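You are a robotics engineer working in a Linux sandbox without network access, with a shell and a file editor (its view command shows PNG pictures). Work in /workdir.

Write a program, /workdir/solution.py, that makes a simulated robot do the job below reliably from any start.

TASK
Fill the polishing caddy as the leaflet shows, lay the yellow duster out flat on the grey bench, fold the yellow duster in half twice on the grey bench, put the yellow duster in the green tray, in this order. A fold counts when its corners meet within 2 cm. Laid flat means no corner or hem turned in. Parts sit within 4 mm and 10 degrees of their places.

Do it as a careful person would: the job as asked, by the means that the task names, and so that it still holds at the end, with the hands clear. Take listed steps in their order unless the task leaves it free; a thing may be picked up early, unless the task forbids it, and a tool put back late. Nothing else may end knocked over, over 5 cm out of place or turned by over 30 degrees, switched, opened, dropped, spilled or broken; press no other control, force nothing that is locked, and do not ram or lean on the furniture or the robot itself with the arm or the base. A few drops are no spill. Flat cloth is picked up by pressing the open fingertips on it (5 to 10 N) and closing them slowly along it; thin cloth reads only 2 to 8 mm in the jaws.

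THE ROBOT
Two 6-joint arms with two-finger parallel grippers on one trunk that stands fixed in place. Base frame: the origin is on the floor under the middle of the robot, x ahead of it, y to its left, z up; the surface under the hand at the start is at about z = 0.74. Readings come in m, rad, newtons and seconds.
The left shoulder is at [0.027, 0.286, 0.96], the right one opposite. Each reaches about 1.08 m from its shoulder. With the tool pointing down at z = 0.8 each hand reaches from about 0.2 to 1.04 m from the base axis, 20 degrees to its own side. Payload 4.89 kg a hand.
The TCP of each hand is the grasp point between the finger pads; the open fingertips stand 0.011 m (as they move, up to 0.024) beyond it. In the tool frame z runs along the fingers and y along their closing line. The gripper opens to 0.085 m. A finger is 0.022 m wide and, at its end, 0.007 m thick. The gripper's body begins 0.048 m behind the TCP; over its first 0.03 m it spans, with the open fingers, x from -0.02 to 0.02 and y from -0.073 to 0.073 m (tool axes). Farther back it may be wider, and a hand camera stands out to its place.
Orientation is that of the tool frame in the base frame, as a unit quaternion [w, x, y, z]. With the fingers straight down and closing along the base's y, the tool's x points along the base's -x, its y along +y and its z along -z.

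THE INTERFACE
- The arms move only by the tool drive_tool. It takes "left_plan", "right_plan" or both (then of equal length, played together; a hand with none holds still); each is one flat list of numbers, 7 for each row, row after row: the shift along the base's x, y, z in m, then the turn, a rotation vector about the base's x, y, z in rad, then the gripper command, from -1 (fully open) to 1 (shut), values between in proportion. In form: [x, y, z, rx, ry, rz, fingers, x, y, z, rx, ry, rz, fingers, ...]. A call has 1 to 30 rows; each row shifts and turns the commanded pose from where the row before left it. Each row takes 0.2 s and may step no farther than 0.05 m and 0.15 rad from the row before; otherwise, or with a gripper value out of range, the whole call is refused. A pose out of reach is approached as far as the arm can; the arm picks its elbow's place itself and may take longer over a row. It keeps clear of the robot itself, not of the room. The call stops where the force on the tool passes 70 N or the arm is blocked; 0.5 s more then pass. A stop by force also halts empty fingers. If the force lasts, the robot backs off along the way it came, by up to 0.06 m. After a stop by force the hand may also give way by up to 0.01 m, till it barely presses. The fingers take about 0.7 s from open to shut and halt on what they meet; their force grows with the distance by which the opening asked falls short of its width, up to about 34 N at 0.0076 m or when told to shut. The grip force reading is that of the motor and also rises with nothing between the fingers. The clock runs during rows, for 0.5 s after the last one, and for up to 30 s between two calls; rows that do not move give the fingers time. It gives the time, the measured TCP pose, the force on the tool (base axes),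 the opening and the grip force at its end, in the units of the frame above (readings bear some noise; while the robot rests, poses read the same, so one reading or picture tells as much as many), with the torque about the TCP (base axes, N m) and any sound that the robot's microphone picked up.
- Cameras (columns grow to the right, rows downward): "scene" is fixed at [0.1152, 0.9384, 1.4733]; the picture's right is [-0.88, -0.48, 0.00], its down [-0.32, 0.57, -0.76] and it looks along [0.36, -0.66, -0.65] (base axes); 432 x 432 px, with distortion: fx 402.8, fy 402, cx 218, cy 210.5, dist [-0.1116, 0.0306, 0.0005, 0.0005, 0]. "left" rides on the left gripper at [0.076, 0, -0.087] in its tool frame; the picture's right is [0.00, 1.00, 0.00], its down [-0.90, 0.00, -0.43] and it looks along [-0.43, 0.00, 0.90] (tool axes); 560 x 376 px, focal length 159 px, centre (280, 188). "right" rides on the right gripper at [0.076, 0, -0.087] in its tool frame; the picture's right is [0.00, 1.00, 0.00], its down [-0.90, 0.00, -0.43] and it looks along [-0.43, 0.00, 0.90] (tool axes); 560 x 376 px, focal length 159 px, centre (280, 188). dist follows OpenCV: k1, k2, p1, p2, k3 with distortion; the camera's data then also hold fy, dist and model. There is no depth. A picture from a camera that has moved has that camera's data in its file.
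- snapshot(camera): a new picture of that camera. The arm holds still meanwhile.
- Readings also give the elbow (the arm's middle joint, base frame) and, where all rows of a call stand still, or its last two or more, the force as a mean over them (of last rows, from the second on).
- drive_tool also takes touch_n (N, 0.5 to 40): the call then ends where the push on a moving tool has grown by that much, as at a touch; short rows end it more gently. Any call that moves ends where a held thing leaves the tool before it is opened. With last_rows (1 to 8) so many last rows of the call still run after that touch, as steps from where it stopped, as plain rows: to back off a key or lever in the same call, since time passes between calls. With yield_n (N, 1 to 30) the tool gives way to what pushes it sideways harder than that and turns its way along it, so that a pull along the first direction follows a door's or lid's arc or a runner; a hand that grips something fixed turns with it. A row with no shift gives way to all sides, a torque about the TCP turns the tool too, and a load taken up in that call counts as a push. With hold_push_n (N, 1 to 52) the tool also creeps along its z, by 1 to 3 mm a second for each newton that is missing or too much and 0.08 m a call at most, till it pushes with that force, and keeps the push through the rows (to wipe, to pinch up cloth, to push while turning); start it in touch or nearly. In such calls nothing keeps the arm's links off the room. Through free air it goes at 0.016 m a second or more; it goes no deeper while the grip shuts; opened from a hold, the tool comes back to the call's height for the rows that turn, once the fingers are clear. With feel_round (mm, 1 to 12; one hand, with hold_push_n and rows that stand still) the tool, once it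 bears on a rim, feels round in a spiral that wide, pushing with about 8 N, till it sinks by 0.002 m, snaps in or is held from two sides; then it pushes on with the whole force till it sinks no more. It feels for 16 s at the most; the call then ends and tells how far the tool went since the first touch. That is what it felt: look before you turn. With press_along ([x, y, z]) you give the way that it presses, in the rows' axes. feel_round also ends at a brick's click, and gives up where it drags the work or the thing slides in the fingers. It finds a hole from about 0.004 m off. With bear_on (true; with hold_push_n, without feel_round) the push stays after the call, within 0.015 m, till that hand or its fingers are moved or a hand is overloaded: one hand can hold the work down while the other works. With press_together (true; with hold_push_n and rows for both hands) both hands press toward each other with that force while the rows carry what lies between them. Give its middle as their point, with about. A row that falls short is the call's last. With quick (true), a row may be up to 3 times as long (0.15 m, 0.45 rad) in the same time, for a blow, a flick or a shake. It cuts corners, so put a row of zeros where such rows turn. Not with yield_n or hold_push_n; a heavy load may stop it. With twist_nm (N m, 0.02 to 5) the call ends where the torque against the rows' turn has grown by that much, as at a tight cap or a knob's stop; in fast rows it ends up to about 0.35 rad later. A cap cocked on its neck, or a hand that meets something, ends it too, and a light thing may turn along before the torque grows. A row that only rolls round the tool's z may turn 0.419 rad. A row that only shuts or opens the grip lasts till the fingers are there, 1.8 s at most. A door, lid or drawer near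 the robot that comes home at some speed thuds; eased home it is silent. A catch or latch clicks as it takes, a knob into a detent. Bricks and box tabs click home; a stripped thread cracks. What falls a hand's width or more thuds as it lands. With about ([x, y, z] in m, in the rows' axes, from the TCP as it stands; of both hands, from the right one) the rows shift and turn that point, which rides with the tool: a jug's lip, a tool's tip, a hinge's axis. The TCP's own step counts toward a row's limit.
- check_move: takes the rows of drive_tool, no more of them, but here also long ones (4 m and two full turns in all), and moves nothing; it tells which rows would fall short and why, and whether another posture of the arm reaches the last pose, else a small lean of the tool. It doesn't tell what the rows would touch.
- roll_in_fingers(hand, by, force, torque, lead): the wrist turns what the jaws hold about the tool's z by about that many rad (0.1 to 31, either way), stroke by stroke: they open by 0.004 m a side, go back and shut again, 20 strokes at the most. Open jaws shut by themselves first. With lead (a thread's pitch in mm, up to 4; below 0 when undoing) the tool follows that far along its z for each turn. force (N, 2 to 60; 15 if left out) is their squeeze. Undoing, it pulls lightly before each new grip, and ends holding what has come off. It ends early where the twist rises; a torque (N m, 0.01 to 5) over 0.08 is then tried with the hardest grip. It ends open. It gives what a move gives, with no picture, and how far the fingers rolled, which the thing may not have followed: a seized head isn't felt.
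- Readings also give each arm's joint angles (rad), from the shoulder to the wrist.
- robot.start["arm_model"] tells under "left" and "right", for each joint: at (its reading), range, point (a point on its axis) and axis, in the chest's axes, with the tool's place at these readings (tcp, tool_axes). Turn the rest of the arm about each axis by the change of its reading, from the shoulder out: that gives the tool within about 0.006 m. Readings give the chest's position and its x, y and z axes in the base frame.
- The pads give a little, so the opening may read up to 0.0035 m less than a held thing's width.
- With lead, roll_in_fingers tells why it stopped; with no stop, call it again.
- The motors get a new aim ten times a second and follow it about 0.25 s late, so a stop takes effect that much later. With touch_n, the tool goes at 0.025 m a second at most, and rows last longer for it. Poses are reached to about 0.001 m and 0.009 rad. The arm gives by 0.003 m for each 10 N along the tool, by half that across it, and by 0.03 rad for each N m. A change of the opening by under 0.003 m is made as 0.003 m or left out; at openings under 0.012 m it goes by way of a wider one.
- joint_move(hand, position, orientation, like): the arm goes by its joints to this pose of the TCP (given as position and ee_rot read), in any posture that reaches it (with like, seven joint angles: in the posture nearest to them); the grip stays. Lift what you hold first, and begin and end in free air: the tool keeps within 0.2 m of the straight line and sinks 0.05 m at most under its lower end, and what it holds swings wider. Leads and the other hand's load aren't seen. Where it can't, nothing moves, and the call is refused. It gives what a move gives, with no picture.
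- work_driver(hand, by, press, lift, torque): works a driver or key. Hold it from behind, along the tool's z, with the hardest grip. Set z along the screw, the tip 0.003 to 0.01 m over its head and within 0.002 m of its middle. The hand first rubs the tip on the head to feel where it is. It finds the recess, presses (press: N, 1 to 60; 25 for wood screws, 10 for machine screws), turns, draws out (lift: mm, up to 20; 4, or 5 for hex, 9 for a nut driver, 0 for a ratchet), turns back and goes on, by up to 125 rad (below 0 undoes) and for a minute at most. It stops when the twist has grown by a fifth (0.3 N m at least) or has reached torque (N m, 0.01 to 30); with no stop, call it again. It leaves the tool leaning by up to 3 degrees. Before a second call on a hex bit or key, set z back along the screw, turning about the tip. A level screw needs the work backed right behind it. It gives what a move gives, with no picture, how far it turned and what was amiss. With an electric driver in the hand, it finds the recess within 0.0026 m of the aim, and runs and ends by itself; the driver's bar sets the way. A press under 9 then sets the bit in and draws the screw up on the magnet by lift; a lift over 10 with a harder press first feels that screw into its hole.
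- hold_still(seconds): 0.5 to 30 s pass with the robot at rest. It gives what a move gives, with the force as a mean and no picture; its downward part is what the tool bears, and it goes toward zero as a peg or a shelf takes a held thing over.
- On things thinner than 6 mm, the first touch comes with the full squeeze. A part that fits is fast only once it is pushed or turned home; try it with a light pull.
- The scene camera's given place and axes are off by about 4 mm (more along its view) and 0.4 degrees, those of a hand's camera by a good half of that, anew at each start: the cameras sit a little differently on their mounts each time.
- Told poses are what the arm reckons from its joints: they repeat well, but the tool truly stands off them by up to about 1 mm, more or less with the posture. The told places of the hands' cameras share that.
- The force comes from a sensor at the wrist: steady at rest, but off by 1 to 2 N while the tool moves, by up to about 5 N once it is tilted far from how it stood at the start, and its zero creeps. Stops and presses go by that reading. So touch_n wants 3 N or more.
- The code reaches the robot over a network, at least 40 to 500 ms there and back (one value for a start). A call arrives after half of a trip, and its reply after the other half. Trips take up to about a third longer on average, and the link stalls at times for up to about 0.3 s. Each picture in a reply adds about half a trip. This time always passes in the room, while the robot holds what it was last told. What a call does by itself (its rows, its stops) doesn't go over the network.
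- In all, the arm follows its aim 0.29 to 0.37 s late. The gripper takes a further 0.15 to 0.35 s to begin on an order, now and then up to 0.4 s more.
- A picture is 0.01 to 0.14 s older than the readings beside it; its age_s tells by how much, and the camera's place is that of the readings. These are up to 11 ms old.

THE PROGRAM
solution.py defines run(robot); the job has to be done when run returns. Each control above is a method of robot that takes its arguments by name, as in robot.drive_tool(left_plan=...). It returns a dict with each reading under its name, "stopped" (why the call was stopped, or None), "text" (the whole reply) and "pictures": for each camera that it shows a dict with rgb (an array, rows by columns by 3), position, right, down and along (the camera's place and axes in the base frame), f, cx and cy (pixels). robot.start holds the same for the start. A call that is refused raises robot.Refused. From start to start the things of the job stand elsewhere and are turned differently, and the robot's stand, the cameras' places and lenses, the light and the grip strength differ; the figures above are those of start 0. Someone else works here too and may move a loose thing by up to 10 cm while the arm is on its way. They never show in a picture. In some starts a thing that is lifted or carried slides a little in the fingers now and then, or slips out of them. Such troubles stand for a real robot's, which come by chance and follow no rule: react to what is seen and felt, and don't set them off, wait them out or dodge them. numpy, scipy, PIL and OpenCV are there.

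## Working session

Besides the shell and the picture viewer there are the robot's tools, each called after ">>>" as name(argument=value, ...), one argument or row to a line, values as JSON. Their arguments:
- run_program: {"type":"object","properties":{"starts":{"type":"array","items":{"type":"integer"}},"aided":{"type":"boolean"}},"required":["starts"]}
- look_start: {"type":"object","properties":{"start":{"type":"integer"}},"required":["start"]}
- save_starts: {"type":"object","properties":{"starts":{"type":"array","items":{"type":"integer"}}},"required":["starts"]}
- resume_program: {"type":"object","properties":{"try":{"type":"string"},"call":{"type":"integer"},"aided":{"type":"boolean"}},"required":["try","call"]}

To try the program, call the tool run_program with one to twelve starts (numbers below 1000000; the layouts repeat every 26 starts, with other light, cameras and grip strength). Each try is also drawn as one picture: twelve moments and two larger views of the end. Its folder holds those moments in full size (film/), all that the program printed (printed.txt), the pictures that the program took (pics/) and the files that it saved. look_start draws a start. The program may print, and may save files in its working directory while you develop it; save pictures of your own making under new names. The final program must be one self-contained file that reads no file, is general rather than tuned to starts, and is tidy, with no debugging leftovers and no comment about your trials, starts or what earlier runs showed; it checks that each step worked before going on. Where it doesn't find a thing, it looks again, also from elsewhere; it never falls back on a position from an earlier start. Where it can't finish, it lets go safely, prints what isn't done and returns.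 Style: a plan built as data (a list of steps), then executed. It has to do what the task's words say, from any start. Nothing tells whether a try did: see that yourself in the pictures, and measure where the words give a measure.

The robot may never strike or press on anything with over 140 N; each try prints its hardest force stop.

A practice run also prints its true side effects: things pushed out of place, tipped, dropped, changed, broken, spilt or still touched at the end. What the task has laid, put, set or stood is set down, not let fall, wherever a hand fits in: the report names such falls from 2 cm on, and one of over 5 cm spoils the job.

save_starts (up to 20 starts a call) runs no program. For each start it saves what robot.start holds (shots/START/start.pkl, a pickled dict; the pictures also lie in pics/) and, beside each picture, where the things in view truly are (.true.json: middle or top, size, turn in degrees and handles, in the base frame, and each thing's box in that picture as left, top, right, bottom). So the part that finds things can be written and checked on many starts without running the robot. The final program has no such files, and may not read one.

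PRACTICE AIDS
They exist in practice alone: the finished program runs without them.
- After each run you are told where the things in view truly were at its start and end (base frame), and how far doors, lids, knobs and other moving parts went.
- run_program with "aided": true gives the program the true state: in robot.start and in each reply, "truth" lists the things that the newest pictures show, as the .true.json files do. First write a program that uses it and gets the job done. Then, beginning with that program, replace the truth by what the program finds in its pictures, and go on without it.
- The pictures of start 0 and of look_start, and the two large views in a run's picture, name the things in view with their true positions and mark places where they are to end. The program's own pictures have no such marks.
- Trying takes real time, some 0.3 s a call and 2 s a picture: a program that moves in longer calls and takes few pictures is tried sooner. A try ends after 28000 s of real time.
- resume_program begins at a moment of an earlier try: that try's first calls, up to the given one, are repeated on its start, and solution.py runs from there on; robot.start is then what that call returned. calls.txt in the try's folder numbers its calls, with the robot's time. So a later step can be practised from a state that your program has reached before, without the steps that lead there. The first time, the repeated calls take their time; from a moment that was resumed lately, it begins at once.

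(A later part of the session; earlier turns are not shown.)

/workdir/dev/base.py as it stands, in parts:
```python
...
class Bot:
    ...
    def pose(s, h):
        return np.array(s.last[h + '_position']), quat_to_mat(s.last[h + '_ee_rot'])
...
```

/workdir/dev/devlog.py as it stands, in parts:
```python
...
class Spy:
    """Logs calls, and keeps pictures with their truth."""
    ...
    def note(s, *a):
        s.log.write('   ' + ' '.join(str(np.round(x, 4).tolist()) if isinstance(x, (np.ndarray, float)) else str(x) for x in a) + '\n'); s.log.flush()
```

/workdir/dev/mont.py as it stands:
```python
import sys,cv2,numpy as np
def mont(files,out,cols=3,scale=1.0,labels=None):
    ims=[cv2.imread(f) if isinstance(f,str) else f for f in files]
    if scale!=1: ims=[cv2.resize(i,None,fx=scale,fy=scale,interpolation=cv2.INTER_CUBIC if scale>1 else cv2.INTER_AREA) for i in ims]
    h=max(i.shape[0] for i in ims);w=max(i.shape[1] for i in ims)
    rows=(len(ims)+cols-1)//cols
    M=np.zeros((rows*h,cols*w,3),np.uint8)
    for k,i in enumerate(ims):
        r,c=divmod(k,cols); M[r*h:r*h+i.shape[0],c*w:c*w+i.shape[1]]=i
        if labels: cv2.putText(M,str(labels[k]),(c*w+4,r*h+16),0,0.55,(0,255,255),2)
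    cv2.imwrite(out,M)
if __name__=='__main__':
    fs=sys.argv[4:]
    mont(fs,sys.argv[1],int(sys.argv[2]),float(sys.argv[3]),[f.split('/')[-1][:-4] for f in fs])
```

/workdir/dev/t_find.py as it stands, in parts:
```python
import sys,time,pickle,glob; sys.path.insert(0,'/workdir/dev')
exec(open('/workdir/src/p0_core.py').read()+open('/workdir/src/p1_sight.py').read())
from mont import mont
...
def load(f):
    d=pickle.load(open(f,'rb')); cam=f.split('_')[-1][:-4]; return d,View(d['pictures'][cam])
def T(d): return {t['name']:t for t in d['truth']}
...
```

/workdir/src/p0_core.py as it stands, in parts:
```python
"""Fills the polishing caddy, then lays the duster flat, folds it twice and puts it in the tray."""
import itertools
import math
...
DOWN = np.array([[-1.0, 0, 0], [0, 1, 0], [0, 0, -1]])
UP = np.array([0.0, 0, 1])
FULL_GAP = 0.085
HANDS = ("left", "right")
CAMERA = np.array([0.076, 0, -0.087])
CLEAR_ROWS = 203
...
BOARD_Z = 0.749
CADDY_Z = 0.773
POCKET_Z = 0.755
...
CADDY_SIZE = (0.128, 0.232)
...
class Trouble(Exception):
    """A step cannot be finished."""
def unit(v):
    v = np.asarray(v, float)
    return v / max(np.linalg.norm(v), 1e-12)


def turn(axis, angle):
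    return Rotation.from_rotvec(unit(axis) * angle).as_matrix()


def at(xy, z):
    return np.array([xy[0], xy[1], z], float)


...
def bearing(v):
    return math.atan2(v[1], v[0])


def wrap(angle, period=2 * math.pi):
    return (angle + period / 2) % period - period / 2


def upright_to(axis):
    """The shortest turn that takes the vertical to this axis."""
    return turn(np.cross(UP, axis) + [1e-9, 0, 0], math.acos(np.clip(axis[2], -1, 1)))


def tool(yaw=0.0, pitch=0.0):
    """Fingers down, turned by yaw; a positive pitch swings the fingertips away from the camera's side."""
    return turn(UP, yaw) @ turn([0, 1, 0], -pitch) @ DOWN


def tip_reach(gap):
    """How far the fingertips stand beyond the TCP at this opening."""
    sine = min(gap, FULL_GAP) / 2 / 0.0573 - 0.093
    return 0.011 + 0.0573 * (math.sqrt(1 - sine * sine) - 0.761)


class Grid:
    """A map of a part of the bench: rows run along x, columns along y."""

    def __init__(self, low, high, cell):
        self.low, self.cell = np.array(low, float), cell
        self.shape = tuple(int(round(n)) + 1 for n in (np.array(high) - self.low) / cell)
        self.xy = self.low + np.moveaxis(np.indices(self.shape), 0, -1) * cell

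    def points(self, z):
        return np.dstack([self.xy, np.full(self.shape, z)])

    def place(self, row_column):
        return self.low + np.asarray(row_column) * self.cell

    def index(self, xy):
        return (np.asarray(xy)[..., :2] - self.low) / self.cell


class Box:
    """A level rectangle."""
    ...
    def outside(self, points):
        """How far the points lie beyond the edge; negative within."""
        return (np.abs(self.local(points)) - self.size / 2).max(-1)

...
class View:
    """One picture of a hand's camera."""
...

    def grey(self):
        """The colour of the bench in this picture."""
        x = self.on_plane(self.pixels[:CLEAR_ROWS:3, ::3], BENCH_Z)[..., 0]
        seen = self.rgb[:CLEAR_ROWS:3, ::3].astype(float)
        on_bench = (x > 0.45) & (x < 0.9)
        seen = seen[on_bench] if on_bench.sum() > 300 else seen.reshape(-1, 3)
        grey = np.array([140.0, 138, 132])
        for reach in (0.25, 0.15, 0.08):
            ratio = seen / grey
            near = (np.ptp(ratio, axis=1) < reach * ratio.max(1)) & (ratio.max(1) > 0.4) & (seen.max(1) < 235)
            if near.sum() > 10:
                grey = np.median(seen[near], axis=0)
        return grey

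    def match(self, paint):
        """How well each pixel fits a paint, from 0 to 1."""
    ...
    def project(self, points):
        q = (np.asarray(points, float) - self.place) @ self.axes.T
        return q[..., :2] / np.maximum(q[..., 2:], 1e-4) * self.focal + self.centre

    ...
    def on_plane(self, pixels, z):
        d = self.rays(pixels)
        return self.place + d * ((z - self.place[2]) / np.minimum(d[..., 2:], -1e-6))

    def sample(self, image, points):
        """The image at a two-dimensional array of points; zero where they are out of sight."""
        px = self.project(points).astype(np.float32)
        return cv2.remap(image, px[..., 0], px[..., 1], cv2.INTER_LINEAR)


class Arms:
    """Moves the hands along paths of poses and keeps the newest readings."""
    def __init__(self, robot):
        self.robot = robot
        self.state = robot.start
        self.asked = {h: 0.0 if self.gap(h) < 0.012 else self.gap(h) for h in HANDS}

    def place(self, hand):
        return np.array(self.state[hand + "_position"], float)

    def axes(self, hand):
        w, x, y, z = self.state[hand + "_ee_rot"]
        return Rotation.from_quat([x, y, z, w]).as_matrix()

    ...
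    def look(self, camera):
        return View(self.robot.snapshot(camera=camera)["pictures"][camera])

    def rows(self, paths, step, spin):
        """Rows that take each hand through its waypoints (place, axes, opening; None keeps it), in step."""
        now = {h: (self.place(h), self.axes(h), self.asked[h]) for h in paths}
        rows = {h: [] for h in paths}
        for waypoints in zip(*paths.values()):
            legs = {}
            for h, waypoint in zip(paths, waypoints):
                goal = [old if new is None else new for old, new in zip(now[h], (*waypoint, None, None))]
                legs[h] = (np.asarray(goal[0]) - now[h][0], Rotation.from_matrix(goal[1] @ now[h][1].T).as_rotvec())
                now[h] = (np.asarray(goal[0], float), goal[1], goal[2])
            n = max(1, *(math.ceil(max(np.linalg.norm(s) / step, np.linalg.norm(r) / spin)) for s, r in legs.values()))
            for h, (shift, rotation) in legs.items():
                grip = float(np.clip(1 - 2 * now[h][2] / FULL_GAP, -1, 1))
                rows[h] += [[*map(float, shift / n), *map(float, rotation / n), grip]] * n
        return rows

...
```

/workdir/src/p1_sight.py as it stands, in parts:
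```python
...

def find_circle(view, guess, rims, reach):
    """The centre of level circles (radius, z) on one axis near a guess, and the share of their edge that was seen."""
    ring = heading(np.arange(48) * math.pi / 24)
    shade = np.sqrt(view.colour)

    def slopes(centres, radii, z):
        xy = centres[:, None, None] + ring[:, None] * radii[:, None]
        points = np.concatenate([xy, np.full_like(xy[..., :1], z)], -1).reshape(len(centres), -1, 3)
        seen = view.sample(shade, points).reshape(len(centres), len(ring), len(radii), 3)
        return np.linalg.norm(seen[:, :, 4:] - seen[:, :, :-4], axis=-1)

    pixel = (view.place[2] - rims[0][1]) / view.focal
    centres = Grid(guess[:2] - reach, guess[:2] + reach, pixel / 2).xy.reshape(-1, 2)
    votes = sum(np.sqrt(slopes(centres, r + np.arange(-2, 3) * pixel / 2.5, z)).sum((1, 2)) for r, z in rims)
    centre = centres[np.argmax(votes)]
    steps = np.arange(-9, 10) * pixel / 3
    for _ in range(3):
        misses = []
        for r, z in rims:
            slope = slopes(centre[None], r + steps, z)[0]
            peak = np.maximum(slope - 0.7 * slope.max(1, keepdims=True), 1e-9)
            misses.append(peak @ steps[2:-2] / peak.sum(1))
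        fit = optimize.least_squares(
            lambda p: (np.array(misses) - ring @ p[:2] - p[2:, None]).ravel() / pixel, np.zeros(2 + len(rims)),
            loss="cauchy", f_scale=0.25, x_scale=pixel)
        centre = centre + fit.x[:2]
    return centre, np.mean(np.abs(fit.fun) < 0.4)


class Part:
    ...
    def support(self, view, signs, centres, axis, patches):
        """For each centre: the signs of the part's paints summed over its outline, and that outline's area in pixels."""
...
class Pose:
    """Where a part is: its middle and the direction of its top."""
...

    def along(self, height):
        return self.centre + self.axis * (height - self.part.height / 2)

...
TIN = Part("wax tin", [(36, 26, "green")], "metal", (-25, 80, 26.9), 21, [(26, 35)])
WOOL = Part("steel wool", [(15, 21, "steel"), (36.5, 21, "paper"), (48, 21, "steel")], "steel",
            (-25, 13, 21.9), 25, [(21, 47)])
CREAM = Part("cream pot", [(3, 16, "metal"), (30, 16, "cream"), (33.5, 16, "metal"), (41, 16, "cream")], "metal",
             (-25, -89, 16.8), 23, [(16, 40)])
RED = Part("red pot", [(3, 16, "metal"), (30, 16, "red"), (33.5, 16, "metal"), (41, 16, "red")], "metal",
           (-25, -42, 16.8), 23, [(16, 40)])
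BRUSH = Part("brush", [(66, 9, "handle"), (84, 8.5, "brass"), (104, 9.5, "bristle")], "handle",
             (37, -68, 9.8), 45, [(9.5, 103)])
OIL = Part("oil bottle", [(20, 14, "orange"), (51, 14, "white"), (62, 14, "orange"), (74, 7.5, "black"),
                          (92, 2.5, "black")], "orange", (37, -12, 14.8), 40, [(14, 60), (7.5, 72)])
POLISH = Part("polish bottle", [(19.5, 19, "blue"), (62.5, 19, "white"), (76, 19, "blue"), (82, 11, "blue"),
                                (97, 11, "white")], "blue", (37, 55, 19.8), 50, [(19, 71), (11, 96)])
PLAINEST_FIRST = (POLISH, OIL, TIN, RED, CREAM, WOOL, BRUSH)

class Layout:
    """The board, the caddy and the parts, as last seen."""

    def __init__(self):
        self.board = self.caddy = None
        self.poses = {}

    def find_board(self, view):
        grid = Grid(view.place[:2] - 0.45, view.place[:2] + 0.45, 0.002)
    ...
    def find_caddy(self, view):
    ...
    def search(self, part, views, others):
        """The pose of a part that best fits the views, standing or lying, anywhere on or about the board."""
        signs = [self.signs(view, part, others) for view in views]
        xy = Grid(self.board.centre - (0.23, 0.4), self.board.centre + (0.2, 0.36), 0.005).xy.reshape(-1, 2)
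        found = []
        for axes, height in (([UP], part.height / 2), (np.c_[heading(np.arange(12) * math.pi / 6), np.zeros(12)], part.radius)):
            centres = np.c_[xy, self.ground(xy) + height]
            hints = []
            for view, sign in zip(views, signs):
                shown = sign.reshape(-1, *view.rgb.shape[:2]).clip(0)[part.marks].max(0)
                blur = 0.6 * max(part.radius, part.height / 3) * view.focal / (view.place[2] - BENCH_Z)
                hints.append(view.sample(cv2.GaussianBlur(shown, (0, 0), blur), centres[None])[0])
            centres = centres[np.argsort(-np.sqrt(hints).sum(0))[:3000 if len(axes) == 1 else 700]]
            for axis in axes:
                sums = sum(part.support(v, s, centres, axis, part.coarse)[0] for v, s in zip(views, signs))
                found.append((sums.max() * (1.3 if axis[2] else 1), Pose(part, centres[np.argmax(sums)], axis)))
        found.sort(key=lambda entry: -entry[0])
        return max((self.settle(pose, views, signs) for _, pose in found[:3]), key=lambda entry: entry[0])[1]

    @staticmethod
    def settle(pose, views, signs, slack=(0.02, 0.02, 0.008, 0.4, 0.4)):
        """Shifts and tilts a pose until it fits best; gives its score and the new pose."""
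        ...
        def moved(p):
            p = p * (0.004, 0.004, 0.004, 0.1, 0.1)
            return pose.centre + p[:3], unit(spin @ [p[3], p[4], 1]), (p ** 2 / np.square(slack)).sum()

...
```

View /workdir/view/a.png

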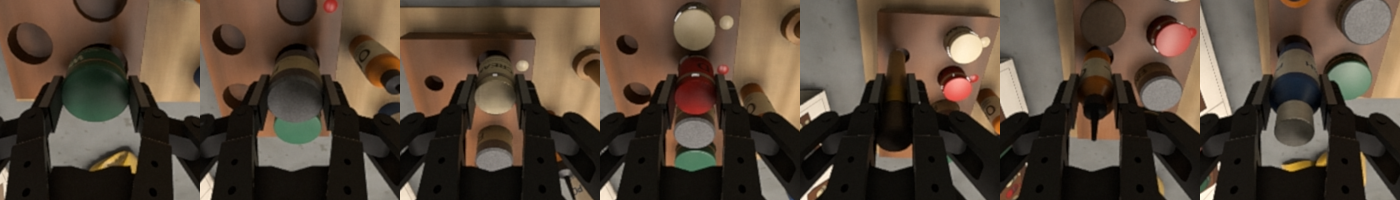

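```bash
cd /workdir; python - <<'E'
s=open('src/p1_sight.py').read()
s=s.replace('def find_circle(view, guess, rims, reach):','def find_circle(view, guess, rims, reach, hollow=False):')
s=s.replace('''        return np.linalg.norm(seen[:, :, 4:] - seen[:, :, :-4], axis=-1)
''','''        rise = seen[:, :, 4:] - seen[:, :, :-4]
        return rise.sum(-1).clip(0) if hollow else np.linalg.norm(rise, axis=-1)
''')
s=s.replace('''class Layout:''','''def find_pocket(view, caddy, part, reach):
    return find_circle(view, caddy.place(part.pocket), [(part.bore, CADDY_Z)], reach, hollow=True)


def find_mount(views, caddy):
    """How a camera truly sits (shift and turn in its own axes), from views of the empty pockets; and the caddy's pose."""
    sights = []
    for view, part in itertools.product(views, PLAINEST_FIRST):
        column, row = view.project(at(caddy.place(part.pocket), CADDY_Z))
        if 30 < row < CLEAR_ROWS - 20 and 100 < column < 460:
            centre, share = find_pocket(view, caddy, part, 0.012)
            if share > 0.5:
                sights.append((view, view.project(at(centre, CADDY_Z)), part.pocket))

    def misses(p):
        box = Box(p[6:8], p[8], CADDY_SIZE)
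        gaps = [view.remounted(p[:6]).on_plane(pixel, CADDY_Z)[:2] - box.place(pocket) for view, pixel, pocket in sights]
        return np.r_[np.ravel(gaps) / 0.0003, p[:3] / 0.006, p[3:6] / 0.012]

    fit = optimize.least_squares(misses, np.r_[np.zeros(6), caddy.centre, caddy.yaw], loss="soft_l1", x_scale=0.003)
    return fit.x[:6], Box(fit.x[6:8], fit.x[8], CADDY_SIZE), np.sum(np.abs(fit.fun[:-6]) < 3) // 2


class Layout:''')
open('src/p1_sight.py','w').write(s)
s=open('src/p0_core.py').read()
s=s.replace('''    def grey(self):''','''    def remounted(self, mount):
        """The same picture with the camera shifted and turned in its own axes."""
        view = copy.copy(self)
        view.place = self.place + mount[:3] @ self.axes
        view.axes = Rotation.from_rotvec(mount[3:]).as_matrix() @ self.axes
        return view

    def grey(self):''').replace("import itertools","import copy\nimport itertools")
s=s.replace('''        return View(self.robot.snapshot(camera=camera)["pictures"][camera])''','''        return View(self.robot.snapshot(camera=camera)["pictures"][camera]).remounted(self.mount[camera])''')
s=s.replace('''for h in HANDS}

    def place''','''for h in HANDS}
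        self.mount = {h: np.zeros(6) for h in HANDS}

    def place''')
open('src/p0_core.py','w').write(s)
E
cat > dev/t_cal.py <<'E'
import sys; sys.path.insert(0,'/workdir/dev')
from t_find import *
for s in (2,3,6,12,17,22,5,23):
    D=[load(f'runs/024_start{s}/snap{k:03d}_right.pkl') for k in (1,4,5,6,7)]; th=T(D[0][0]); V=[v for d,v in D]
    L=Layout(); L.find_board(V[0]); L.find_caddy(V[0]); t0=time.time()
    m,box,n=find_mount(V[1:],L.caddy); true=Box(th['polishing caddy']['centre'],0,CADDY_SIZE)
    print(s,(m*1000).round(1),((box.centre-true.centre)*1000).round(1),round(box.yaw,4),n,'%.1f'%(time.time()-t0))
    if s in (2,12):
      for v in V[1:]:
        v=v.remounted(m); print('    ',[ (lambda c,sh:(*((c-true.place(p.pocket))*1000).round(1).tolist(),round(float(sh),1)))(*find_pocket(v,box,p,0.004)) for p in (TIN,WOOL,RED,CREAM,BRUSH,OIL,POLISH) if 20<v.project(at(box.place(p.pocket),CADDY_Z))[1]<190])
E
python dev/t_cal.py
```

```text
2 [-1.5 -4.5 -3.6  1.7  3.8  1.1] [ 0.8 -0.4] 0.0017 26 1.0
     [(0.6, -0.4, 1.0), (0.8, -0.2, 1.0), (0.8, -0.3, 1.0), (1.0, -0.4, 1.0), (0.9, -0.1, 1.0), (0.5, -0.2, 1.0)]
     [(0.7, -0.5, 1.0), (0.8, -0.5, 1.0), (0.9, -0.2, 1.0), (1.0, -0.6, 1.0), (1.2, -0.5, 1.0), (1.2, -0.2, 1.0), (0.8, -0.3, 1.0)]
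     [(0.9, -0.5, 0.9), (0.9, -0.2, 1.0), (0.8, -0.4, 1.0), (0.8, -0.2, 1.0), (0.6, -0.3, 1.0), (0.8, -0.3, 1.0)]
     [(0.6, -0.6, 1.0), (0.8, -0.5, 1.0), (0.8, -0.3, 1.0), (0.8, -0.3, 1.0), (0.9, -0.2, 1.0), (0.9, -0.2, 1.0), (0.7, -0.4, 0.9)]
3 [-0.3  1.9 -4.1  3.1 -1.7 -2.6] [0.2 0.3] -0.0032 25 0.7
6 [-4.2  1.7 -0.8  4.4 -1.1 -1.9] [-0.8 -0.2] -0.0048 26 0.8
12 [-2.  -0.5 -2.7 -1.  -2.2 -1.1] [-0.2 -0.6] -0.002 26 0.9
     [(-0.0, -0.5, 1.0), (-0.2, -0.4, 1.0), (-0.4, -0.4, 1.0), (-0.2, -1.0, 1.0), (-0.2, -0.5, 1.0), (-0.2, -0.6, 1.0)]
     [(-0.2, -0.5, 1.0), (-0.3, -0.7, 1.0), (-0.4, -0.5, 1.0), (-0.5, -0.6, 1.0), (-0.2, -0.9, 1.0), (-0.0, -0.7, 1.0), (-0.1, -0.6, 1.0)]
     [(-0.2, -0.7, 0.9), (0.0, -0.8, 0.9), (-0.3, -0.3, 1.0), (-0.5, -0.4, 1.0), (-0.5, -0.4, 1.0), (-0.4, -0.5, 1.0), (-0.2, -0.8, 0.9)]
     [(-0.1, -0.8, 1.0), (-0.3, -0.5, 1.0), (-0.4, -0.5, 1.0), (-0.5, -0.5, 1.0), (-0.3, -0.6, 1.0), (0.0, -0.7, 1.0), (-0.2, -0.7, 0.9)]
17 [ 1.4 -1.1  0.2 -2.4  0.1  1.1] [ 0.4 -0.5] -0.001 25 0.8
22 [-2.  -0.1  0.3  2.2 -2.9 -1.5] [0.1 1.4] 0.0053 26 0.8
5 [-1.9  3.1 -0.7 -4.7  2.   2.1] [0.6 1.1] 0.0024 26 0.9
23 [ 1.7  0.6  1.4 -4.7 -0.1  1. ] [ 0.4 -0.1] 0.0045 25 0.8
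```

```bash
cd /workdir; python - <<'E'
s=open('src/p0_core.py').read()
a=s.index('    def rows(self'); 
s=s[:a]+'''    def rows(self, paths, step=0.048, spin=0.14):
        """Rows that take each hand through its waypoints (place, axes, opening; None keeps it), in step."""
        now = {h: (self.place(h), self.axes(h), self.asked[h]) for h in paths}
        rows = {h: [] for h in paths}
        for waypoints in zip(*paths.values()):
            legs = {}
            for h, waypoint in zip(paths, waypoints):
                place, axes, gap = (old if new is None else new for old, new in zip(now[h], (*waypoint, None, None)))
                swing = yaw_of(axes) - yaw_of(now[h][1])
                tilt = Rotation.from_matrix(turn(UP, -swing) @ axes @ now[h][1].T).as_rotvec()
                legs[h] = (np.asarray(place, float) - now[h][0], swing, tilt)
                now[h] = (np.asarray(place, float), axes, gap)
            n = max(1, *(math.ceil(max(np.linalg.norm(shift) / step, (abs(swing) + np.linalg.norm(tilt)) / spin))
                         for shift, swing, tilt in legs.values()))
            shares = np.linspace(0, 1, n + 1)[:, None]
            for h, (shift, swing, tilt) in legs.items():
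                turned = Rotation.from_rotvec(shares * UP * swing) * Rotation.from_rotvec(shares * tilt)
                grip = float(np.clip(1 - 2 * now[h][2] / FULL_GAP, -1, 1))
                rows[h] += [[*(shift / n).tolist(), *r, grip] for r in (turned[1:] * turned[:-1].inv()).as_rotvec().tolist()]
        return rows

    def reaches(self, paths):
        rows = self.rows(paths, step=0.25, spin=0.6)
        try:
            reply = self.robot.check_move(**{h + "_plan": sum(r, []) for h, r in rows.items()})
        except self.robot.Refused:
            return False
        return "short" not in reply["text"]

    def follow(self, paths, step=0.048, spin=0.14, **options):
        """Drives the paths; False where the robot stopped on the way."""
        rows = self.rows(paths, step, spin)
        for first in range(0, len(next(iter(rows.values()))), 30):
            part = {h: r[first:first + 30] for h, r in rows.items()}
            self.state = self.robot.drive_tool(**{h + "_plan": sum(r, []) for h, r in part.items()}, **options)
            for h, r in part.items():
                self.asked[h] = (1 - r[-1][6]) * FULL_GAP / 2
            if self.state["stopped"]:
                return False
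        return True

    def go(self, hand, *waypoints, **options):
        return self.follow({hand: waypoints}, **options)

    def travel(self, paths, **options):
        """Drives the paths through free air, and has to arrive."""
        if not self.follow(paths, **options):
            raise Trouble(self.state["stopped"])
        for h, path in paths.items():
            places = [waypoint[0] for waypoint in path if waypoint[0] is not None]
            if places and np.linalg.norm(self.place(h) - places[-1]) > 0.012:
                raise Trouble(f"the {h} hand fell short of its aim")

    def move(self, hand, *waypoints, **options):
        self.travel({hand: waypoints}, **options)

    def rise(self, hand, z):
        if self.place(hand)[2] < z - 0.005:
            self.go(hand, (at(self.place(hand), z),))

    def look_down_on(self, hand, xy, z, yaw=0.0, gap=None):
        """A picture with the camera straight over a spot, and the TCP at this height."""
        axes = tool(yaw)
        self.move(hand, (at(xy[:2] - (axes @ CAMERA)[:2], z), axes, gap))
        return self.look(hand)
'''
s=s.replace('''def tip_reach(gap):''','''def yaw_of(axes):
    return wrap(bearing(axes[:, 1]) - math.pi / 2)


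def tip_reach(gap):''')
s=s.replace('''class Grid:''','''def hand_boxes(gap):
    """The hand as boxes in its own axes: lowest and highest corner of each."""
    spans = [(-0.011, 0.011, gap / 2 + 0.013, -0.025, tip_reach(gap)), (-0.015, 0.015, gap / 2 + 0.033, -0.06, -0.024),
             (-0.02, 0.02, 0.072, -0.095, -0.06), (-0.057, 0.04, 0.04, -0.25, -0.08), (0.04, 0.1, 0.025, -0.13, -0.082)]
    return np.array([[(back, -side, high), (front, side, low)] for back, front, side, high, low in spans])


def clearance(place, axes, gap, points):
    """How near the hand comes to any of the points; negative where it would strike one."""
    boxes = hand_boxes(gap)
    local = ((points - place) @ axes)[:, None]
    beyond = np.maximum(boxes[:, 0] - local, local - boxes[:, 1])
    return (np.linalg.norm(beyond.clip(0), axis=-1) + beyond.max(-1).clip(None, 0)).min()


class Grid:''')
open('src/p0_core.py','w').write(s)
s=open('src/p1_sight.py').read()
s=s.replace('''        return max((self.settle(pose, views, signs) for _, pose in found[:3]), key=lambda entry: entry[0])[1]
''','''        starts = [pose for _, pose in found[:2]]
        starts += [Pose(part, pose.centre, -pose.axis) for pose in starts[:1] if not pose.standing()]
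        settled = [self.settle(pose, views, signs) for pose in starts]
        return max(settled, key=lambda entry: entry[0] * self.likeliness(entry[1]))[1]

    def likeliness(self, pose):
        """A part that has toppled off the board mostly points away from it."""
        return 1.1 if pose.standing() else 1 + 0.04 * unit(pose.centre[:2] - self.board.centre) @ pose.axis[:2]
''')
s=s.replace('''    def along(self, height):''','''    def standing(self):
        return self.axis[2] > 0.8

    def along(self, height):''')
open('src/p1_sight.py','w').write(s)
E
cat > src/p2_caddy.py <<'E'


HOVER_Z = 0.9
CARRY_Z = 0.872
PARKED = {"left": (0.5, 0.5, 1.05), "right": (0.45, -0.42, 1.05)}


class CaddyWork:
    """Finds the parts, stands up those that have toppled, and puts each into its pocket."""

    def __init__(self, arms):
        self.arms, self.layout = arms, Layout()
        self.seated = set()
        self.overview = None

    def find_caddy(self):
        """Finds the board and the caddy, and learns from the pockets how the right camera sits."""
        arms, layout = self.arms, self.layout
        arms.move("left", (PARKED["left"], DOWN, FULL_GAP))
        for spot in ((0.58, -0.13), (0.58, 0.1), (0.58, -0.35), (0.68, -0.13)):
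            view = arms.look_down_on("right", np.array(spot), 1.1, gap=FULL_GAP)
            if not (layout.find_board(view) and layout.find_caddy(view)):
                continue
            views = [arms.look_down_on("right", layout.caddy.centre, z, yaw)
                     for yaw, z in ((-1.57, 0.98), (-1.57, HOVER_Z), (0, HOVER_Z), (1.57, HOVER_Z), (1.57, 0.98))]
            mount, caddy, sights = find_mount(views, layout.caddy)
            if sights >= 14:
                arms.mount["right"], layout.caddy = mount, caddy
                return
        raise Trouble("the caddy was not found")

    def survey(self, wide=False):
        """Looks over the board from three sides and finds every part."""
        layout = self.layout
        self.arms.rise("right", HOVER_Z)
        side = 0.22 if wide else 0.13
        views = [self.arms.look_down_on("right", layout.board.centre + offset, z, gap=FULL_GAP)
                 for offset, z in (((-0.04, 0), 1.07), ((-0.12, side), 1.0), ((-0.12, -side), 1.0))]
        self.overview = views[0]
        layout.find_board(views[0])
        layout.find_caddy(views[0])
        layout.poses = {part: self.home(part) for part in self.seated}
        for part in PLAINEST_FIRST:
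            if part not in self.seated:
                pose = layout.search(part, views, layout.poses.values())
                if pose.fit > 0.1:
                    layout.poses[part] = pose

    def home(self, part):
        return Pose(part, at(self.layout.caddy.place(part.pocket), POCKET_Z + part.height / 2))

    def obstacles(self, part):
        caddy = self.layout.caddy
        top = caddy.place(Grid(-caddy.size / 2, caddy.size / 2, 0.008).xy.reshape(-1, 2))
        others = [pose.points() for other, pose in self.layout.poses.items() if other is not part]
        return np.vstack([np.c_[top, np.full(len(top), CADDY_Z)], *others])

    def fill(self, part):
        """Works on a part until it is seen in its pocket."""
        for attempt in range(10):
            self.survey(wide=attempt % 3 == 2)
            if part not in self.layout.poses:
                continue
            try:
                if self.advance(self.layout.poses[part]):
                    self.seated.add(part)
                    return
            except Trouble as trouble:
                print(f"{part.name}: {trouble}; trying again")
                self.let_go(part)
        raise Trouble(f"the {part.name} is not in its pocket")

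    def advance(self, pose):
        """Takes the next step that a part needs; True once it is seated."""
        part, layout = pose.part, self.layout
        if np.linalg.norm(pose.centre - self.home(part).centre) < 0.008 and pose.axis[2] > 0.95:
            return self.is_seated(part)
        astride = 0.004 < layout.board.outside(pose.along(part.height)) < part.radius + 0.008
        if astride or pose.axis[2] < 0.96:
            self.shift(pose)
            return False
        gap = 2 * part.radius + 0.016
        yaw, room = self.roomiest_yaw(pose, gap)
        if room < 0.002:
            near = [p for other, p in layout.poses.items() if other not in (part, BRUSH, *self.seated)]
            if near:
                self.shift(min(near, key=lambda p: np.linalg.norm(p.along(p.part.height) - pose.centre - 0.06 * UP)))
                return False
        self.insert(part, self.take(pose, yaw, gap))
        return self.is_seated(part)

    def roomiest_yaw(self, pose, gap):
        """The turn of the hand that leaves most room round a standing part, and that room."""
        place = pose.centre + UP * (pose.part.grip - pose.part.height / 2 + tip_reach(2 * pose.part.radius))
        points = self.obstacles(pose.part)
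        points = points[points[:, 2] > place[2] - 0.02]
        yaws = np.arange(-1.8, 2.4, 0.13)
        room = np.array([clearance(place, tool(yaw), gap, np.vstack([points, UP * 9])) for yaw in yaws])
        best = np.argmax(room.clip(None, 0.016) - 0.001 * np.abs(yaws - 1.57))
        return yaws[best], room[best]

    def confirm(self, pose, view):
        """The pose of a part in a nearer view; it must not have moved."""
        others = [p for other, p in self.layout.poses.items() if other is not pose.part]
        signs = self.layout.signs(view, pose.part, others)
        _, seen = self.layout.settle(pose, [view], [signs], slack=(0.02, 0.02, 0.002, 0.1, 0.1))
        if np.linalg.norm(seen.centre - pose.centre) > 0.012 or seen.fit < -0.15:
            raise Trouble("it is no longer where it was seen")
        return seen

    def grip(self, hand, part, place, gap):
        """Lowers the open hand round a part and shuts it."""
        arms = self.arms
        arms.move(hand, (at(place, arms.place(hand)[2]), None, gap), (place + 0.035 * UP,))
        if not arms.go(hand, (place,), touch_n=5):
            raise Trouble("the fingers met something")
        arms.go(hand, (None, None, 0.0), (None,))
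        if abs(arms.gap(hand) - 2 * part.radius) > 0.005:
            arms.go(hand, (None, None, gap), (None,))
            raise Trouble("the fingers did not close on it")

    def take(self, pose, yaw, gap):
        """Grips a standing part by its top; gives the place of its foot in the hand's axes."""
        arms, part = self.arms, pose.part
        view = arms.look_down_on("right", pose.centre, HOVER_Z, yaw, gap)
        seen = self.confirm(pose, view)
        ground = float(self.layout.ground(seen.centre))
        centre, share = find_circle(view, seen.centre, part.rims + (0, ground), 0.006)
        if share < 0.45:
            raise Trouble("its outline is not clear")
        self.grip("right", part, at(centre, ground + part.grip + tip_reach(2 * part.radius)), gap)
        foot = (at(centre, ground) - arms.place("right")) @ arms.axes("right") * (1, 0, 1)
        arms.move("right", (at(arms.place("right"), CARRY_Z + foot[2]),))
        return foot

    def sight_pocket(self, part, yaw, z):
        for reach in (0.006, 0.012, 0.012):
            view = self.arms.look_down_on("right", self.layout.caddy.place(part.pocket), z, yaw)
            centre, share = find_pocket(view, self.layout.caddy, part, reach)
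            if share > 0.7:
                return centre
            self.layout.find_caddy(self.arms.look_down_on("right", self.layout.board.centre, 1.07))
        raise Trouble("its pocket is not to be seen")

    def insert(self, part, foot):
        """Lowers the held part into its pocket, and lets go only when it has sunk in."""
        arms = self.arms
        gap = 2 * part.radius + 0.01
        yaw, _ = self.roomiest_yaw(self.home(part), gap)
        for _ in range(2):
            pocket = self.sight_pocket(part, yaw, CARRY_Z + foot[2])

            def over(z):
                return (at(pocket, z) - arms.axes("right") @ foot,)

            def sunk():
                return CADDY_Z - (arms.place("right") + arms.axes("right") @ foot)[2] > 0.01

            arms.move("right", over(CARRY_Z), over(CADDY_Z + 0.018))
            arms.go("right", over(CADDY_Z + 0.006), touch_n=4)
            arms.go("right", over(POCKET_Z - 0.006), touch_n=4)
            if not sunk():
                arms.go("right", (None,), (None,), (None,), hold_push_n=8, feel_round=4)
            if sunk():
                arms.go("right", (None, None, gap), (None,))
                arms.rise("right", HOVER_Z)
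                return
            arms.move("right", (at(arms.place("right"), CARRY_Z + foot[2]),))
        raise Trouble("it did not sink into its pocket")

    def is_seated(self, part):
        home = self.home(part)
        view = self.arms.look_down_on("right", home.centre, HOVER_Z, yaw_of(self.arms.axes("right")))
        centre, share = find_circle(view, home.centre, part.rims + (0, POCKET_Z), 0.008)
        signs = np.vstack([view.match(paint) for paint in part.paints])
        shown, area = part.support(view, signs, at(centre, home.centre[2])[None], UP, part.fine)
        return share > 0.45 and shown[0] > 0.4 * area[0] and np.linalg.norm(centre - home.centre[:2]) < 0.006

    def free_spots(self, part, near):
        """Level, empty spots on the board and beside it, the nearest first."""
        layout, view = self.layout, self.overview
        grid = Grid(layout.board.centre - (0.2, 0.36), layout.board.centre + (0.14, 0.28), 0.005)
        plain = view.sample(np.maximum(view.match("bench"), view.match("board")), grid.points(BOARD_Z))
        room = ndimage.distance_transform_edt(np.pad(cv2.blur(plain, (3, 3)) > 0.3, 1))[1:-1, 1:-1] * grid.cell
        spots = grid.xy[::4, ::4][room[::4, ::4] > part.radius + 0.018]
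        points = self.obstacles(part)
        apart = np.linalg.norm(spots[:, None] - points[::3, :2], axis=-1).min(1) > part.radius + 0.035
        edge = layout.board.outside(spots)
        spots = spots[apart & ((edge < -part.radius) | (edge > part.radius + 0.025))]
        cost = np.linalg.norm(spots - near[:2], axis=1) + 0.1 * (layout.board.outside(spots) > 0)
        return spots[np.argsort(cost)]

    def holds(self, pose):
        """Ways to hold a part for moving it: (hand, its axes, the turns it may then make), the best first."""
        if pose.standing():
            yield "right", tool(self.roomiest_yaw(pose, 2 * pose.part.radius + 0.026)[0]), [np.eye(3)]
            return
        way = bearing(pose.axis)
        hands = HANDS if pose.axis[1] > 0.3 and pose.centre[1] > -0.05 else ("right",)
        for hand, (flip, pitch) in itertools.product(hands, ((0, -0.85), (0, -0.65), (math.pi, 0.65))):
            yaw = wrap(way + flip)
            if abs(yaw) < 2.6:
                swings = [wrap(aim - way) for aim in (0, 0.8, -0.8, 1.57, -1.57)] if not flip else [0, 0.8, -0.8]
                yield hand, tool(yaw, pitch), [turn(UP, swing) @ upright_to(pose.axis).T for swing in swings]
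        yield "right", tool(wrap(way, math.pi)), [turn(UP, wrap(aim - way)) for aim in (-1.57, 1.57)]

    def shift(self, pose):
        """Sets a part down on a free spot: upright if the hand has room for that, else better placed for it."""
        part, arms = pose.part, self.arms
        gap = min(2 * part.radius + 0.026, FULL_GAP)
        points = self.obstacles(part)
        held = pose.along(part.height * 0.55)
        for hand, axes, turns in self.holds(pose):
            tips = hand_boxes(2 * part.radius)[0]
            place = held - axes[:, 2] * (tips[1, 2] - 0.008)
            place[2] += max(0, self.layout.ground(held) + 0.002 - self.lowest(place, axes, 2 * part.radius))
            if clearance(place, axes, gap, points) < 0.002 or place[2] > held[2] + 0.022:
                continue
            for spot, spin in itertools.product(self.free_spots(part, held)[:40], turns):
                turned = (pose.points() - pose.centre) @ spin.T
                goal = at(spot, self.layout.ground(spot) - turned[:, 2].min()) + spin @ (place - pose.centre)
                if (abs(yaw_of(spin @ axes)) > 2.6 or clearance(goal, spin @ axes, gap, points) < 0.012
                        or self.lowest(goal, spin @ axes, gap) < self.layout.ground(spot) + 0.002):
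                    continue
                path = [(at(place, 0.96), axes), (place,), (at(place, 0.96),), (at(goal, 0.96), spin @ axes), (goal,)]
                if arms.reaches({hand: path}):
                    return self.carry(hand, pose, path, gap)
        raise Trouble("there is no room to move it")

    @staticmethod
    def lowest(place, axes, gap):
        return place[2] + (hand_boxes(gap) * axes[2]).min(1).sum(1).min()

    def carry(self, hand, pose, path, gap):
        arms = self.arms
        (above, axes), (place,), _, (beyond, turned), (goal,) = path
        if hand == "left":
            arms.move("right", (PARKED["right"], DOWN))
        self.confirm(pose, arms.look_down_on(hand, pose.centre, 0.93, yaw_of(axes), FULL_GAP))
        arms.move(hand, (above, axes, gap))
        self.grip(hand, pose.part, place, gap)
        arms.move(hand, (above,), (beyond, turned), (goal + 0.025 * UP,))
        self.set_down(hand, goal[2], gap)
        arms.move(hand, (beyond,), (PARKED[hand] if hand == "left" else None, DOWN))

    def set_down(self, hand, z, gap):
        self.arms.go(hand, (at(self.arms.place(hand), z - 0.015),), touch_n=3)
        self.arms.go(hand, (None, None, gap), (None,))

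    def let_go(self, part):
        """Puts down whatever a hand still holds, and raises both hands."""
        arms = self.arms
        for hand in HANDS:
            arms.rise(hand, 0.95)
            if arms.asked[hand] == 0 and arms.gap(hand) > 0.01:
                spot = next(iter(self.free_spots(part, arms.place(hand))), self.layout.board.centre - (0, 0.22))
                arms.go(hand, (at(spot, 0.95),), (at(spot, 0.86),))
                self.set_down(hand, 0.77, min(2 * part.radius + 0.02, FULL_GAP))
                arms.rise(hand, 0.95)
            arms.go(hand, (PARKED[hand] if hand == "left" else None, DOWN, FULL_GAP))
E
cat > dev/run_caddy.py <<'E'
TN={TIN:'green wax tin',WOOL:'steel wool roll',CREAM:'cream touch-up pot',RED:'red touch-up pot',BRUSH:'round dusting brush',OIL:'orange oil bottle',POLISH:'blue polish bottle'}
def traced(robot,obj,names):
    for n in names:
        def w(f,n=n):
            def g(*a,**k):
                robot.note('>',n,*[x.name if isinstance(x,Part) else (x.part.name,x.centre.round(3).tolist(),x.axis.round(2).tolist(),round(float(x.fit),2)) for x in a if isinstance(x,(Part,Pose))])
                try: r=f(*a,**k)
                except Trouble as t: robot.note('!!',n,t); raise
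                if r is not None: robot.note('<',n,(r.centre.round(3).tolist(),round(float(r.fit),2)) if isinstance(r,Pose) else r)
                return r
            return g
        setattr(obj,n,w(getattr(obj,n)))
def run(robot):
    global find_circle
    robot=Spy(robot); robot.cloth=False; a=Arms(robot); c=CaddyWork(a)
    traced(robot,c,['advance','shift','confirm','take','insert','is_seated','let_go'])
    c.find_caddy(); robot.note('mount',a.mount['right'])
    fc=find_circle
    def fc2(*x,**k):
        r=fc(*x,**k); robot.note('circle',r[0],round(r[1],2),'off',r[0]-x[1][:2]); return r
    find_circle=fc2
    for p in (WOOL,TIN,CREAM,RED,BRUSH,OIL,POLISH): c.fill(p)
E
cat src/p0_core.py src/p1_sight.py src/p2_caddy.py dev/devlog.py dev/run_caddy.py > solution.py; python -c "import solution"
```

```text
(no output)
```

>>> run_program(
  starts=[6,22,5,17],
  aided=true,
)

```text
start 6: the program ran to its end; ended at 391 s after 211 calls; force stops 0; side effects: none; picture: runs/026_start6/film.png
truly, at the start (base frame, m): green wax tin middle [0.506, -0.071, 0.767], turned -118.0 degrees; steel wool roll middle [0.443, -0.241, 0.773], turned 127.0 degrees; red touch-up pot middle [0.541, -0.15, 0.769], turned -50.0 degrees; cream touch-up pot middle [0.585, -0.06, 0.769], turned 23.0 degrees; blue polish bottle middle [0.575, 0.076, 0.759], turned -180.0 degrees; orange oil bottle middle [0.511, -0.316, 0.754], turned -180.0 degrees; round dusting brush middle [0.56, -0.21, 0.801], turned -90.0 degrees; yellow duster middle [0.561, 0.222, 0.762], its own corners [[0.615, 0.234, 0.741], [0.65, 0.168, 0.741], [0.584, 0.238, 0.786], [0.543, 0.298, 0.741]], 20% lying open; grey bench top [0.795, 0.2, 0.74], turned -90.0 degrees; duster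 tray top [0.617, 0.517, 0.744], turned -125.0 degrees; caddy board middle [0.605, -0.13, 0.751], turned -90.0 degrees; polishing caddy middle [0.69, -0.13, 0.761], turned -90.0 degrees; caddy leaflet middle [0.912, 0.23, 0.873], turned -94.0 degrees
truly, at the end (base frame, m): green wax tin middle [0.665, -0.05, 0.773], turned -117.0 degrees; steel wool roll middle [0.665, -0.117, 0.779], turned 127.0 degrees; red touch-up pot middle [0.665, -0.172, 0.775], turned -50.0 degrees; blue polish bottle middle [0.727, -0.075, 0.803], turned 153.0 degrees; orange oil bottle middle [0.727, -0.142, 0.801], turned 110.0 degrees; yellow duster middle [0.561, 0.222, 0.762], its own corners [[0.615, 0.234, 0.741], [0.65, 0.168, 0.741], [0.584, 0.238, 0.786], [0.543, 0.298, 0.741]], 20% lying open; grey bench top [0.795, 0.2, 0.74], turned -90.0 degrees; duster tray top [0.617, 0.517, 0.744], turned -125.0 degrees; polishing caddy middle [0.69, -0.13, 0.761], turned -90.0 degrees; caddy board middle [0.605, -0.13, 0.751], turned -90.0 degrees; caddy leaflet middle [0.912, 0.23, 0.873], turned -94.0 degrees; green tray middle [0.617, 0.517, 0.751], turned -125.0 degrees
oil bottle: stopped in row 23 (right hand): the held thing left the tool; the commanded pose is now the measured one; trying again

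start 22: the program ran to its end; ended at 380 s after 228 calls; force stops 0; side effects: none; picture: runs/026_start22/film.png
truly, at the start (base frame, m): green wax tin middle [0.482, -0.075, 0.765], turned 29.0 degrees; steel wool roll middle [0.51, -0.162, 0.773], turned -17.0 degrees; red touch-up pot middle [0.522, -0.356, 0.756], turned -178.0 degrees; cream touch-up pot middle [0.614, -0.114, 0.769], turned -40.0 degrees; blue polish bottle middle [0.627, 0.027, 0.759], turned 179.0 degrees; orange oil bottle middle [0.582, -0.212, 0.795], turned -172.0 degrees; round dusting brush middle [0.61, -0.26, 0.801], turned -90.0 degrees; yellow duster middle [0.675, 0.198, 0.759], its own corners [[0.736, 0.237, 0.741], [0.783, 0.172, 0.742], [0.604, 0.202, 0.741], [0.585, 0.266, 0.752]], 25% lying open; grey bench top [0.845, 0.15, 0.74], turned -90.0 degrees; duster tray top [0.677, 0.408, 0.744], turned -67.0 degrees; caddy board middle [0.655, -0.18, 0.751], turned -90.0 degrees; polishing caddy middle [0.74, -0.18, 0.761], turned -90.0 degrees
truly, at the end (base frame, m): green wax tin middle [0.716, -0.101, 0.773], turned 5.0 degrees; steel wool roll middle [0.715, -0.168, 0.779], turned -17.0 degrees; red touch-up pot middle [0.715, -0.222, 0.775], turned -117.0 degrees; cream touch-up pot middle [0.714, -0.269, 0.775], turned -44.0 degrees; blue polish bottle middle [0.777, -0.124, 0.803], turned 117.0 degrees; orange oil bottle middle [0.777, -0.191, 0.801], turned -149.0 degrees; round dusting brush middle [0.777, -0.248, 0.807], turned -90.0 degrees; yellow duster middle [0.675, 0.198, 0.759], its own corners [[0.736, 0.237, 0.741], [0.783, 0.172, 0.742], [0.604, 0.202, 0.741], [0.585, 0.266, 0.752]], 25% lying open; grey bench top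 [0.845, 0.15, 0.74], turned -90.0 degrees; duster tray top [0.677, 0.408, 0.744], turned -67.0 degrees; polishing caddy middle [0.74, -0.18, 0.761], turned -90.0 degrees; caddy board middle [0.655, -0.18, 0.751], turned -90.0 degrees; caddy leaflet middle [0.961, 0.117, 0.873], turned -92.0 degrees; green tray middle [0.677, 0.408, 0.751], turned -67.0 degrees
wax tin: the fingers did not close on it; trying again

start 5: the program crashed; ended at 366 s after 284 calls; force stops 0; side effects: none; picture: runs/026_start5/film.png
truly, at the start (base frame, m): green wax tin middle [0.477, -0.035, 0.767], turned -90.0 degrees; steel wool roll middle [0.444, -0.116, 0.773], turned -113.0 degrees; red touch-up pot middle [0.538, -0.088, 0.769], turned 163.0 degrees; cream touch-up pot middle [0.406, -0.255, 0.756], turned 90.0 degrees; blue polish bottle middle [0.552, 0.008, 0.797], turned -25.0 degrees; orange oil bottle middle [0.535, -0.146, 0.795], turned 163.0 degrees; round dusting brush middle [0.56, -0.21, 0.801], turned -90.0 degrees; yellow duster middle [0.655, 0.232, 0.762], its own corners [[0.731, 0.273, 0.748], [0.727, 0.164, 0.741], [0.647, 0.268, 0.791], [0.64, 0.346, 0.743]], 19% lying open; grey bench top [0.795, 0.2, 0.74], turned -90.0 degrees; duster tray top [0.622, 0.469, 0.744], turned -66.0 degrees; green tray middle [0.622, 0.469, 0.751], turned -66.0 degrees; caddy leaflet middle [0.955, 0.099, 0.873], turned -74.0 degrees; polishing caddy middle [0.69, -0.13, 0.761], turned -90.0 degrees; caddy board middle [0.605, -0.13, 0.751], turned -90.0 degrees
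truly, at the end (base frame, m): green wax tin middle [0.666, -0.049, 0.773], turned -27.0 degrees; steel wool roll middle [0.666, -0.116, 0.779], turned -114.0 degrees; red touch-up pot middle [0.538, -0.088, 0.769], turned 163.0 degrees; cream touch-up pot middle [0.466, -0.251, 0.765], turned 0.0 degrees; blue polish bottle middle [0.552, 0.008, 0.797], turned -25.0 degrees; orange oil bottle middle [0.535, -0.146, 0.795], turned 163.0 degrees; round dusting brush middle [0.56, -0.21, 0.801], turned -90.0 degrees; yellow duster middle [0.655, 0.232, 0.762], its own corners [[0.731, 0.273, 0.748], [0.727, 0.164, 0.741], [0.647, 0.268, 0.791], [0.64, 0.346, 0.743]], 19% lying open; grey bench top [0.795, 0.2, 0.74], turned -90.0 degrees; duster tray top [0.622, 0.469, 0.744], turned -66.0 degrees; caddy board middle [0.605, -0.13, 0.751], turned -90.0 degrees; polishing caddy middle [0.69, -0.13, 0.761], turned -90.0 degrees; green tray middle [0.622, 0.469, 0.751], turned -66.0 degrees
wax tin: the fingers did not close on it; trying again
cream pot: stopped in row 5 (right hand): the held thing left the tool; the commanded pose is now the measured one; trying again
cream pot: its outline is not clear; trying again
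cream pot: its outline is not clear; trying again
cream pot: its outline is not clear; trying again
cream pot: its outline is not clear; trying again
cream pot: its outline is not clear; trying again
cream pot: its outline is not clear; trying again
cream pot: its outline is not clear; trying again
cream pot: its outline is not clear; trying again
Traceback (most recent call last):
  File "solution.py", line 869, in run
    for p in (WOOL,TIN,CREAM,RED,BRUSH,OIL,POLISH): c.fill(p)
                                                    ~~~~~~^^^
  File "solution.py", line 622, in fill
    raise Trouble(f"the {part.name} is not in its pocket")
<run_path>.Trouble: the cream pot is not in its pocket

start 17: the program ran to its end; ended at 406 s after 195 calls; force stops 0; side effects: none; picture: runs/026_start17/film.png
truly, at the start (base frame, m): green wax tin middle [0.496, -0.04, 0.767], turned -74.0 degrees; steel wool roll middle [0.558, -0.286, 0.769], turned -97.0 degrees; red touch-up pot middle [0.626, -0.314, 0.756], turned 176.0 degrees; cream touch-up pot middle [0.441, -0.131, 0.769], turned 114.0 degrees; blue polish bottle middle [0.581, -0.047, 0.797], turned 28.0 degrees; orange oil bottle middle [0.502, -0.173, 0.795], turned 118.0 degrees; round dusting brush middle [0.56, -0.21, 0.801], turned -90.0 degrees; yellow duster middle [0.619, 0.231, 0.757], its own corners [[0.668, 0.274, 0.741], [0.73, 0.233, 0.746], [0.525, 0.215, 0.741], [0.516, 0.26, 0.741]], 23% lying open; grey bench top [0.795, 0.2, 0.74], turned -90.0 degrees; duster tray top [0.536, 0.459, 0.744], turned -95.0 degrees; caddy board middle [0.605, -0.13, 0.751], turned -90.0 degrees; polishing caddy middle [0.69, -0.13, 0.761], turned -90.0 degrees; caddy leaflet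 middle [0.855, 0.271, 0.873], turned -96.0 degrees; green tray middle [0.536, 0.459, 0.751], turned -95.0 degrees
truly, at the end (base frame, m): green wax tin middle [0.664, -0.051, 0.773], turned -74.0 degrees; steel wool roll middle [0.665, -0.117, 0.779], turned -95.0 degrees; red touch-up pot middle [0.664, -0.172, 0.775], turned -117.0 degrees; cream touch-up pot middle [0.665, -0.219, 0.775], turned 114.0 degrees; blue polish bottle middle [0.727, -0.075, 0.803], turned 27.0 degrees; orange oil bottle middle [0.727, -0.142, 0.801], turned 140.0 degrees; round dusting brush middle [0.727, -0.198, 0.807], turned -99.0 degrees; yellow duster middle [0.619, 0.231, 0.757], its own corners [[0.668, 0.274, 0.741], [0.73, 0.233, 0.746], [0.525, 0.215, 0.741], [0.516, 0.26, 0.741]], 23% lying open; grey bench top [0.795, 0.2, 0.74], turned -90.0 degrees; duster tray top [0.536, 0.459, 0.744], turned -95.0 degrees; polishing caddy middle [0.69, -0.13, 0.761], turned -90.0 degrees; caddy board middle [0.605, -0.13, 0.751], turned -90.0 degrees; caddy leaflet middle [0.855, 0.271, 0.873], turned -96.0 degrees; green tray middle [0.536, 0.459, 0.751], turned -95.0 degrees
```

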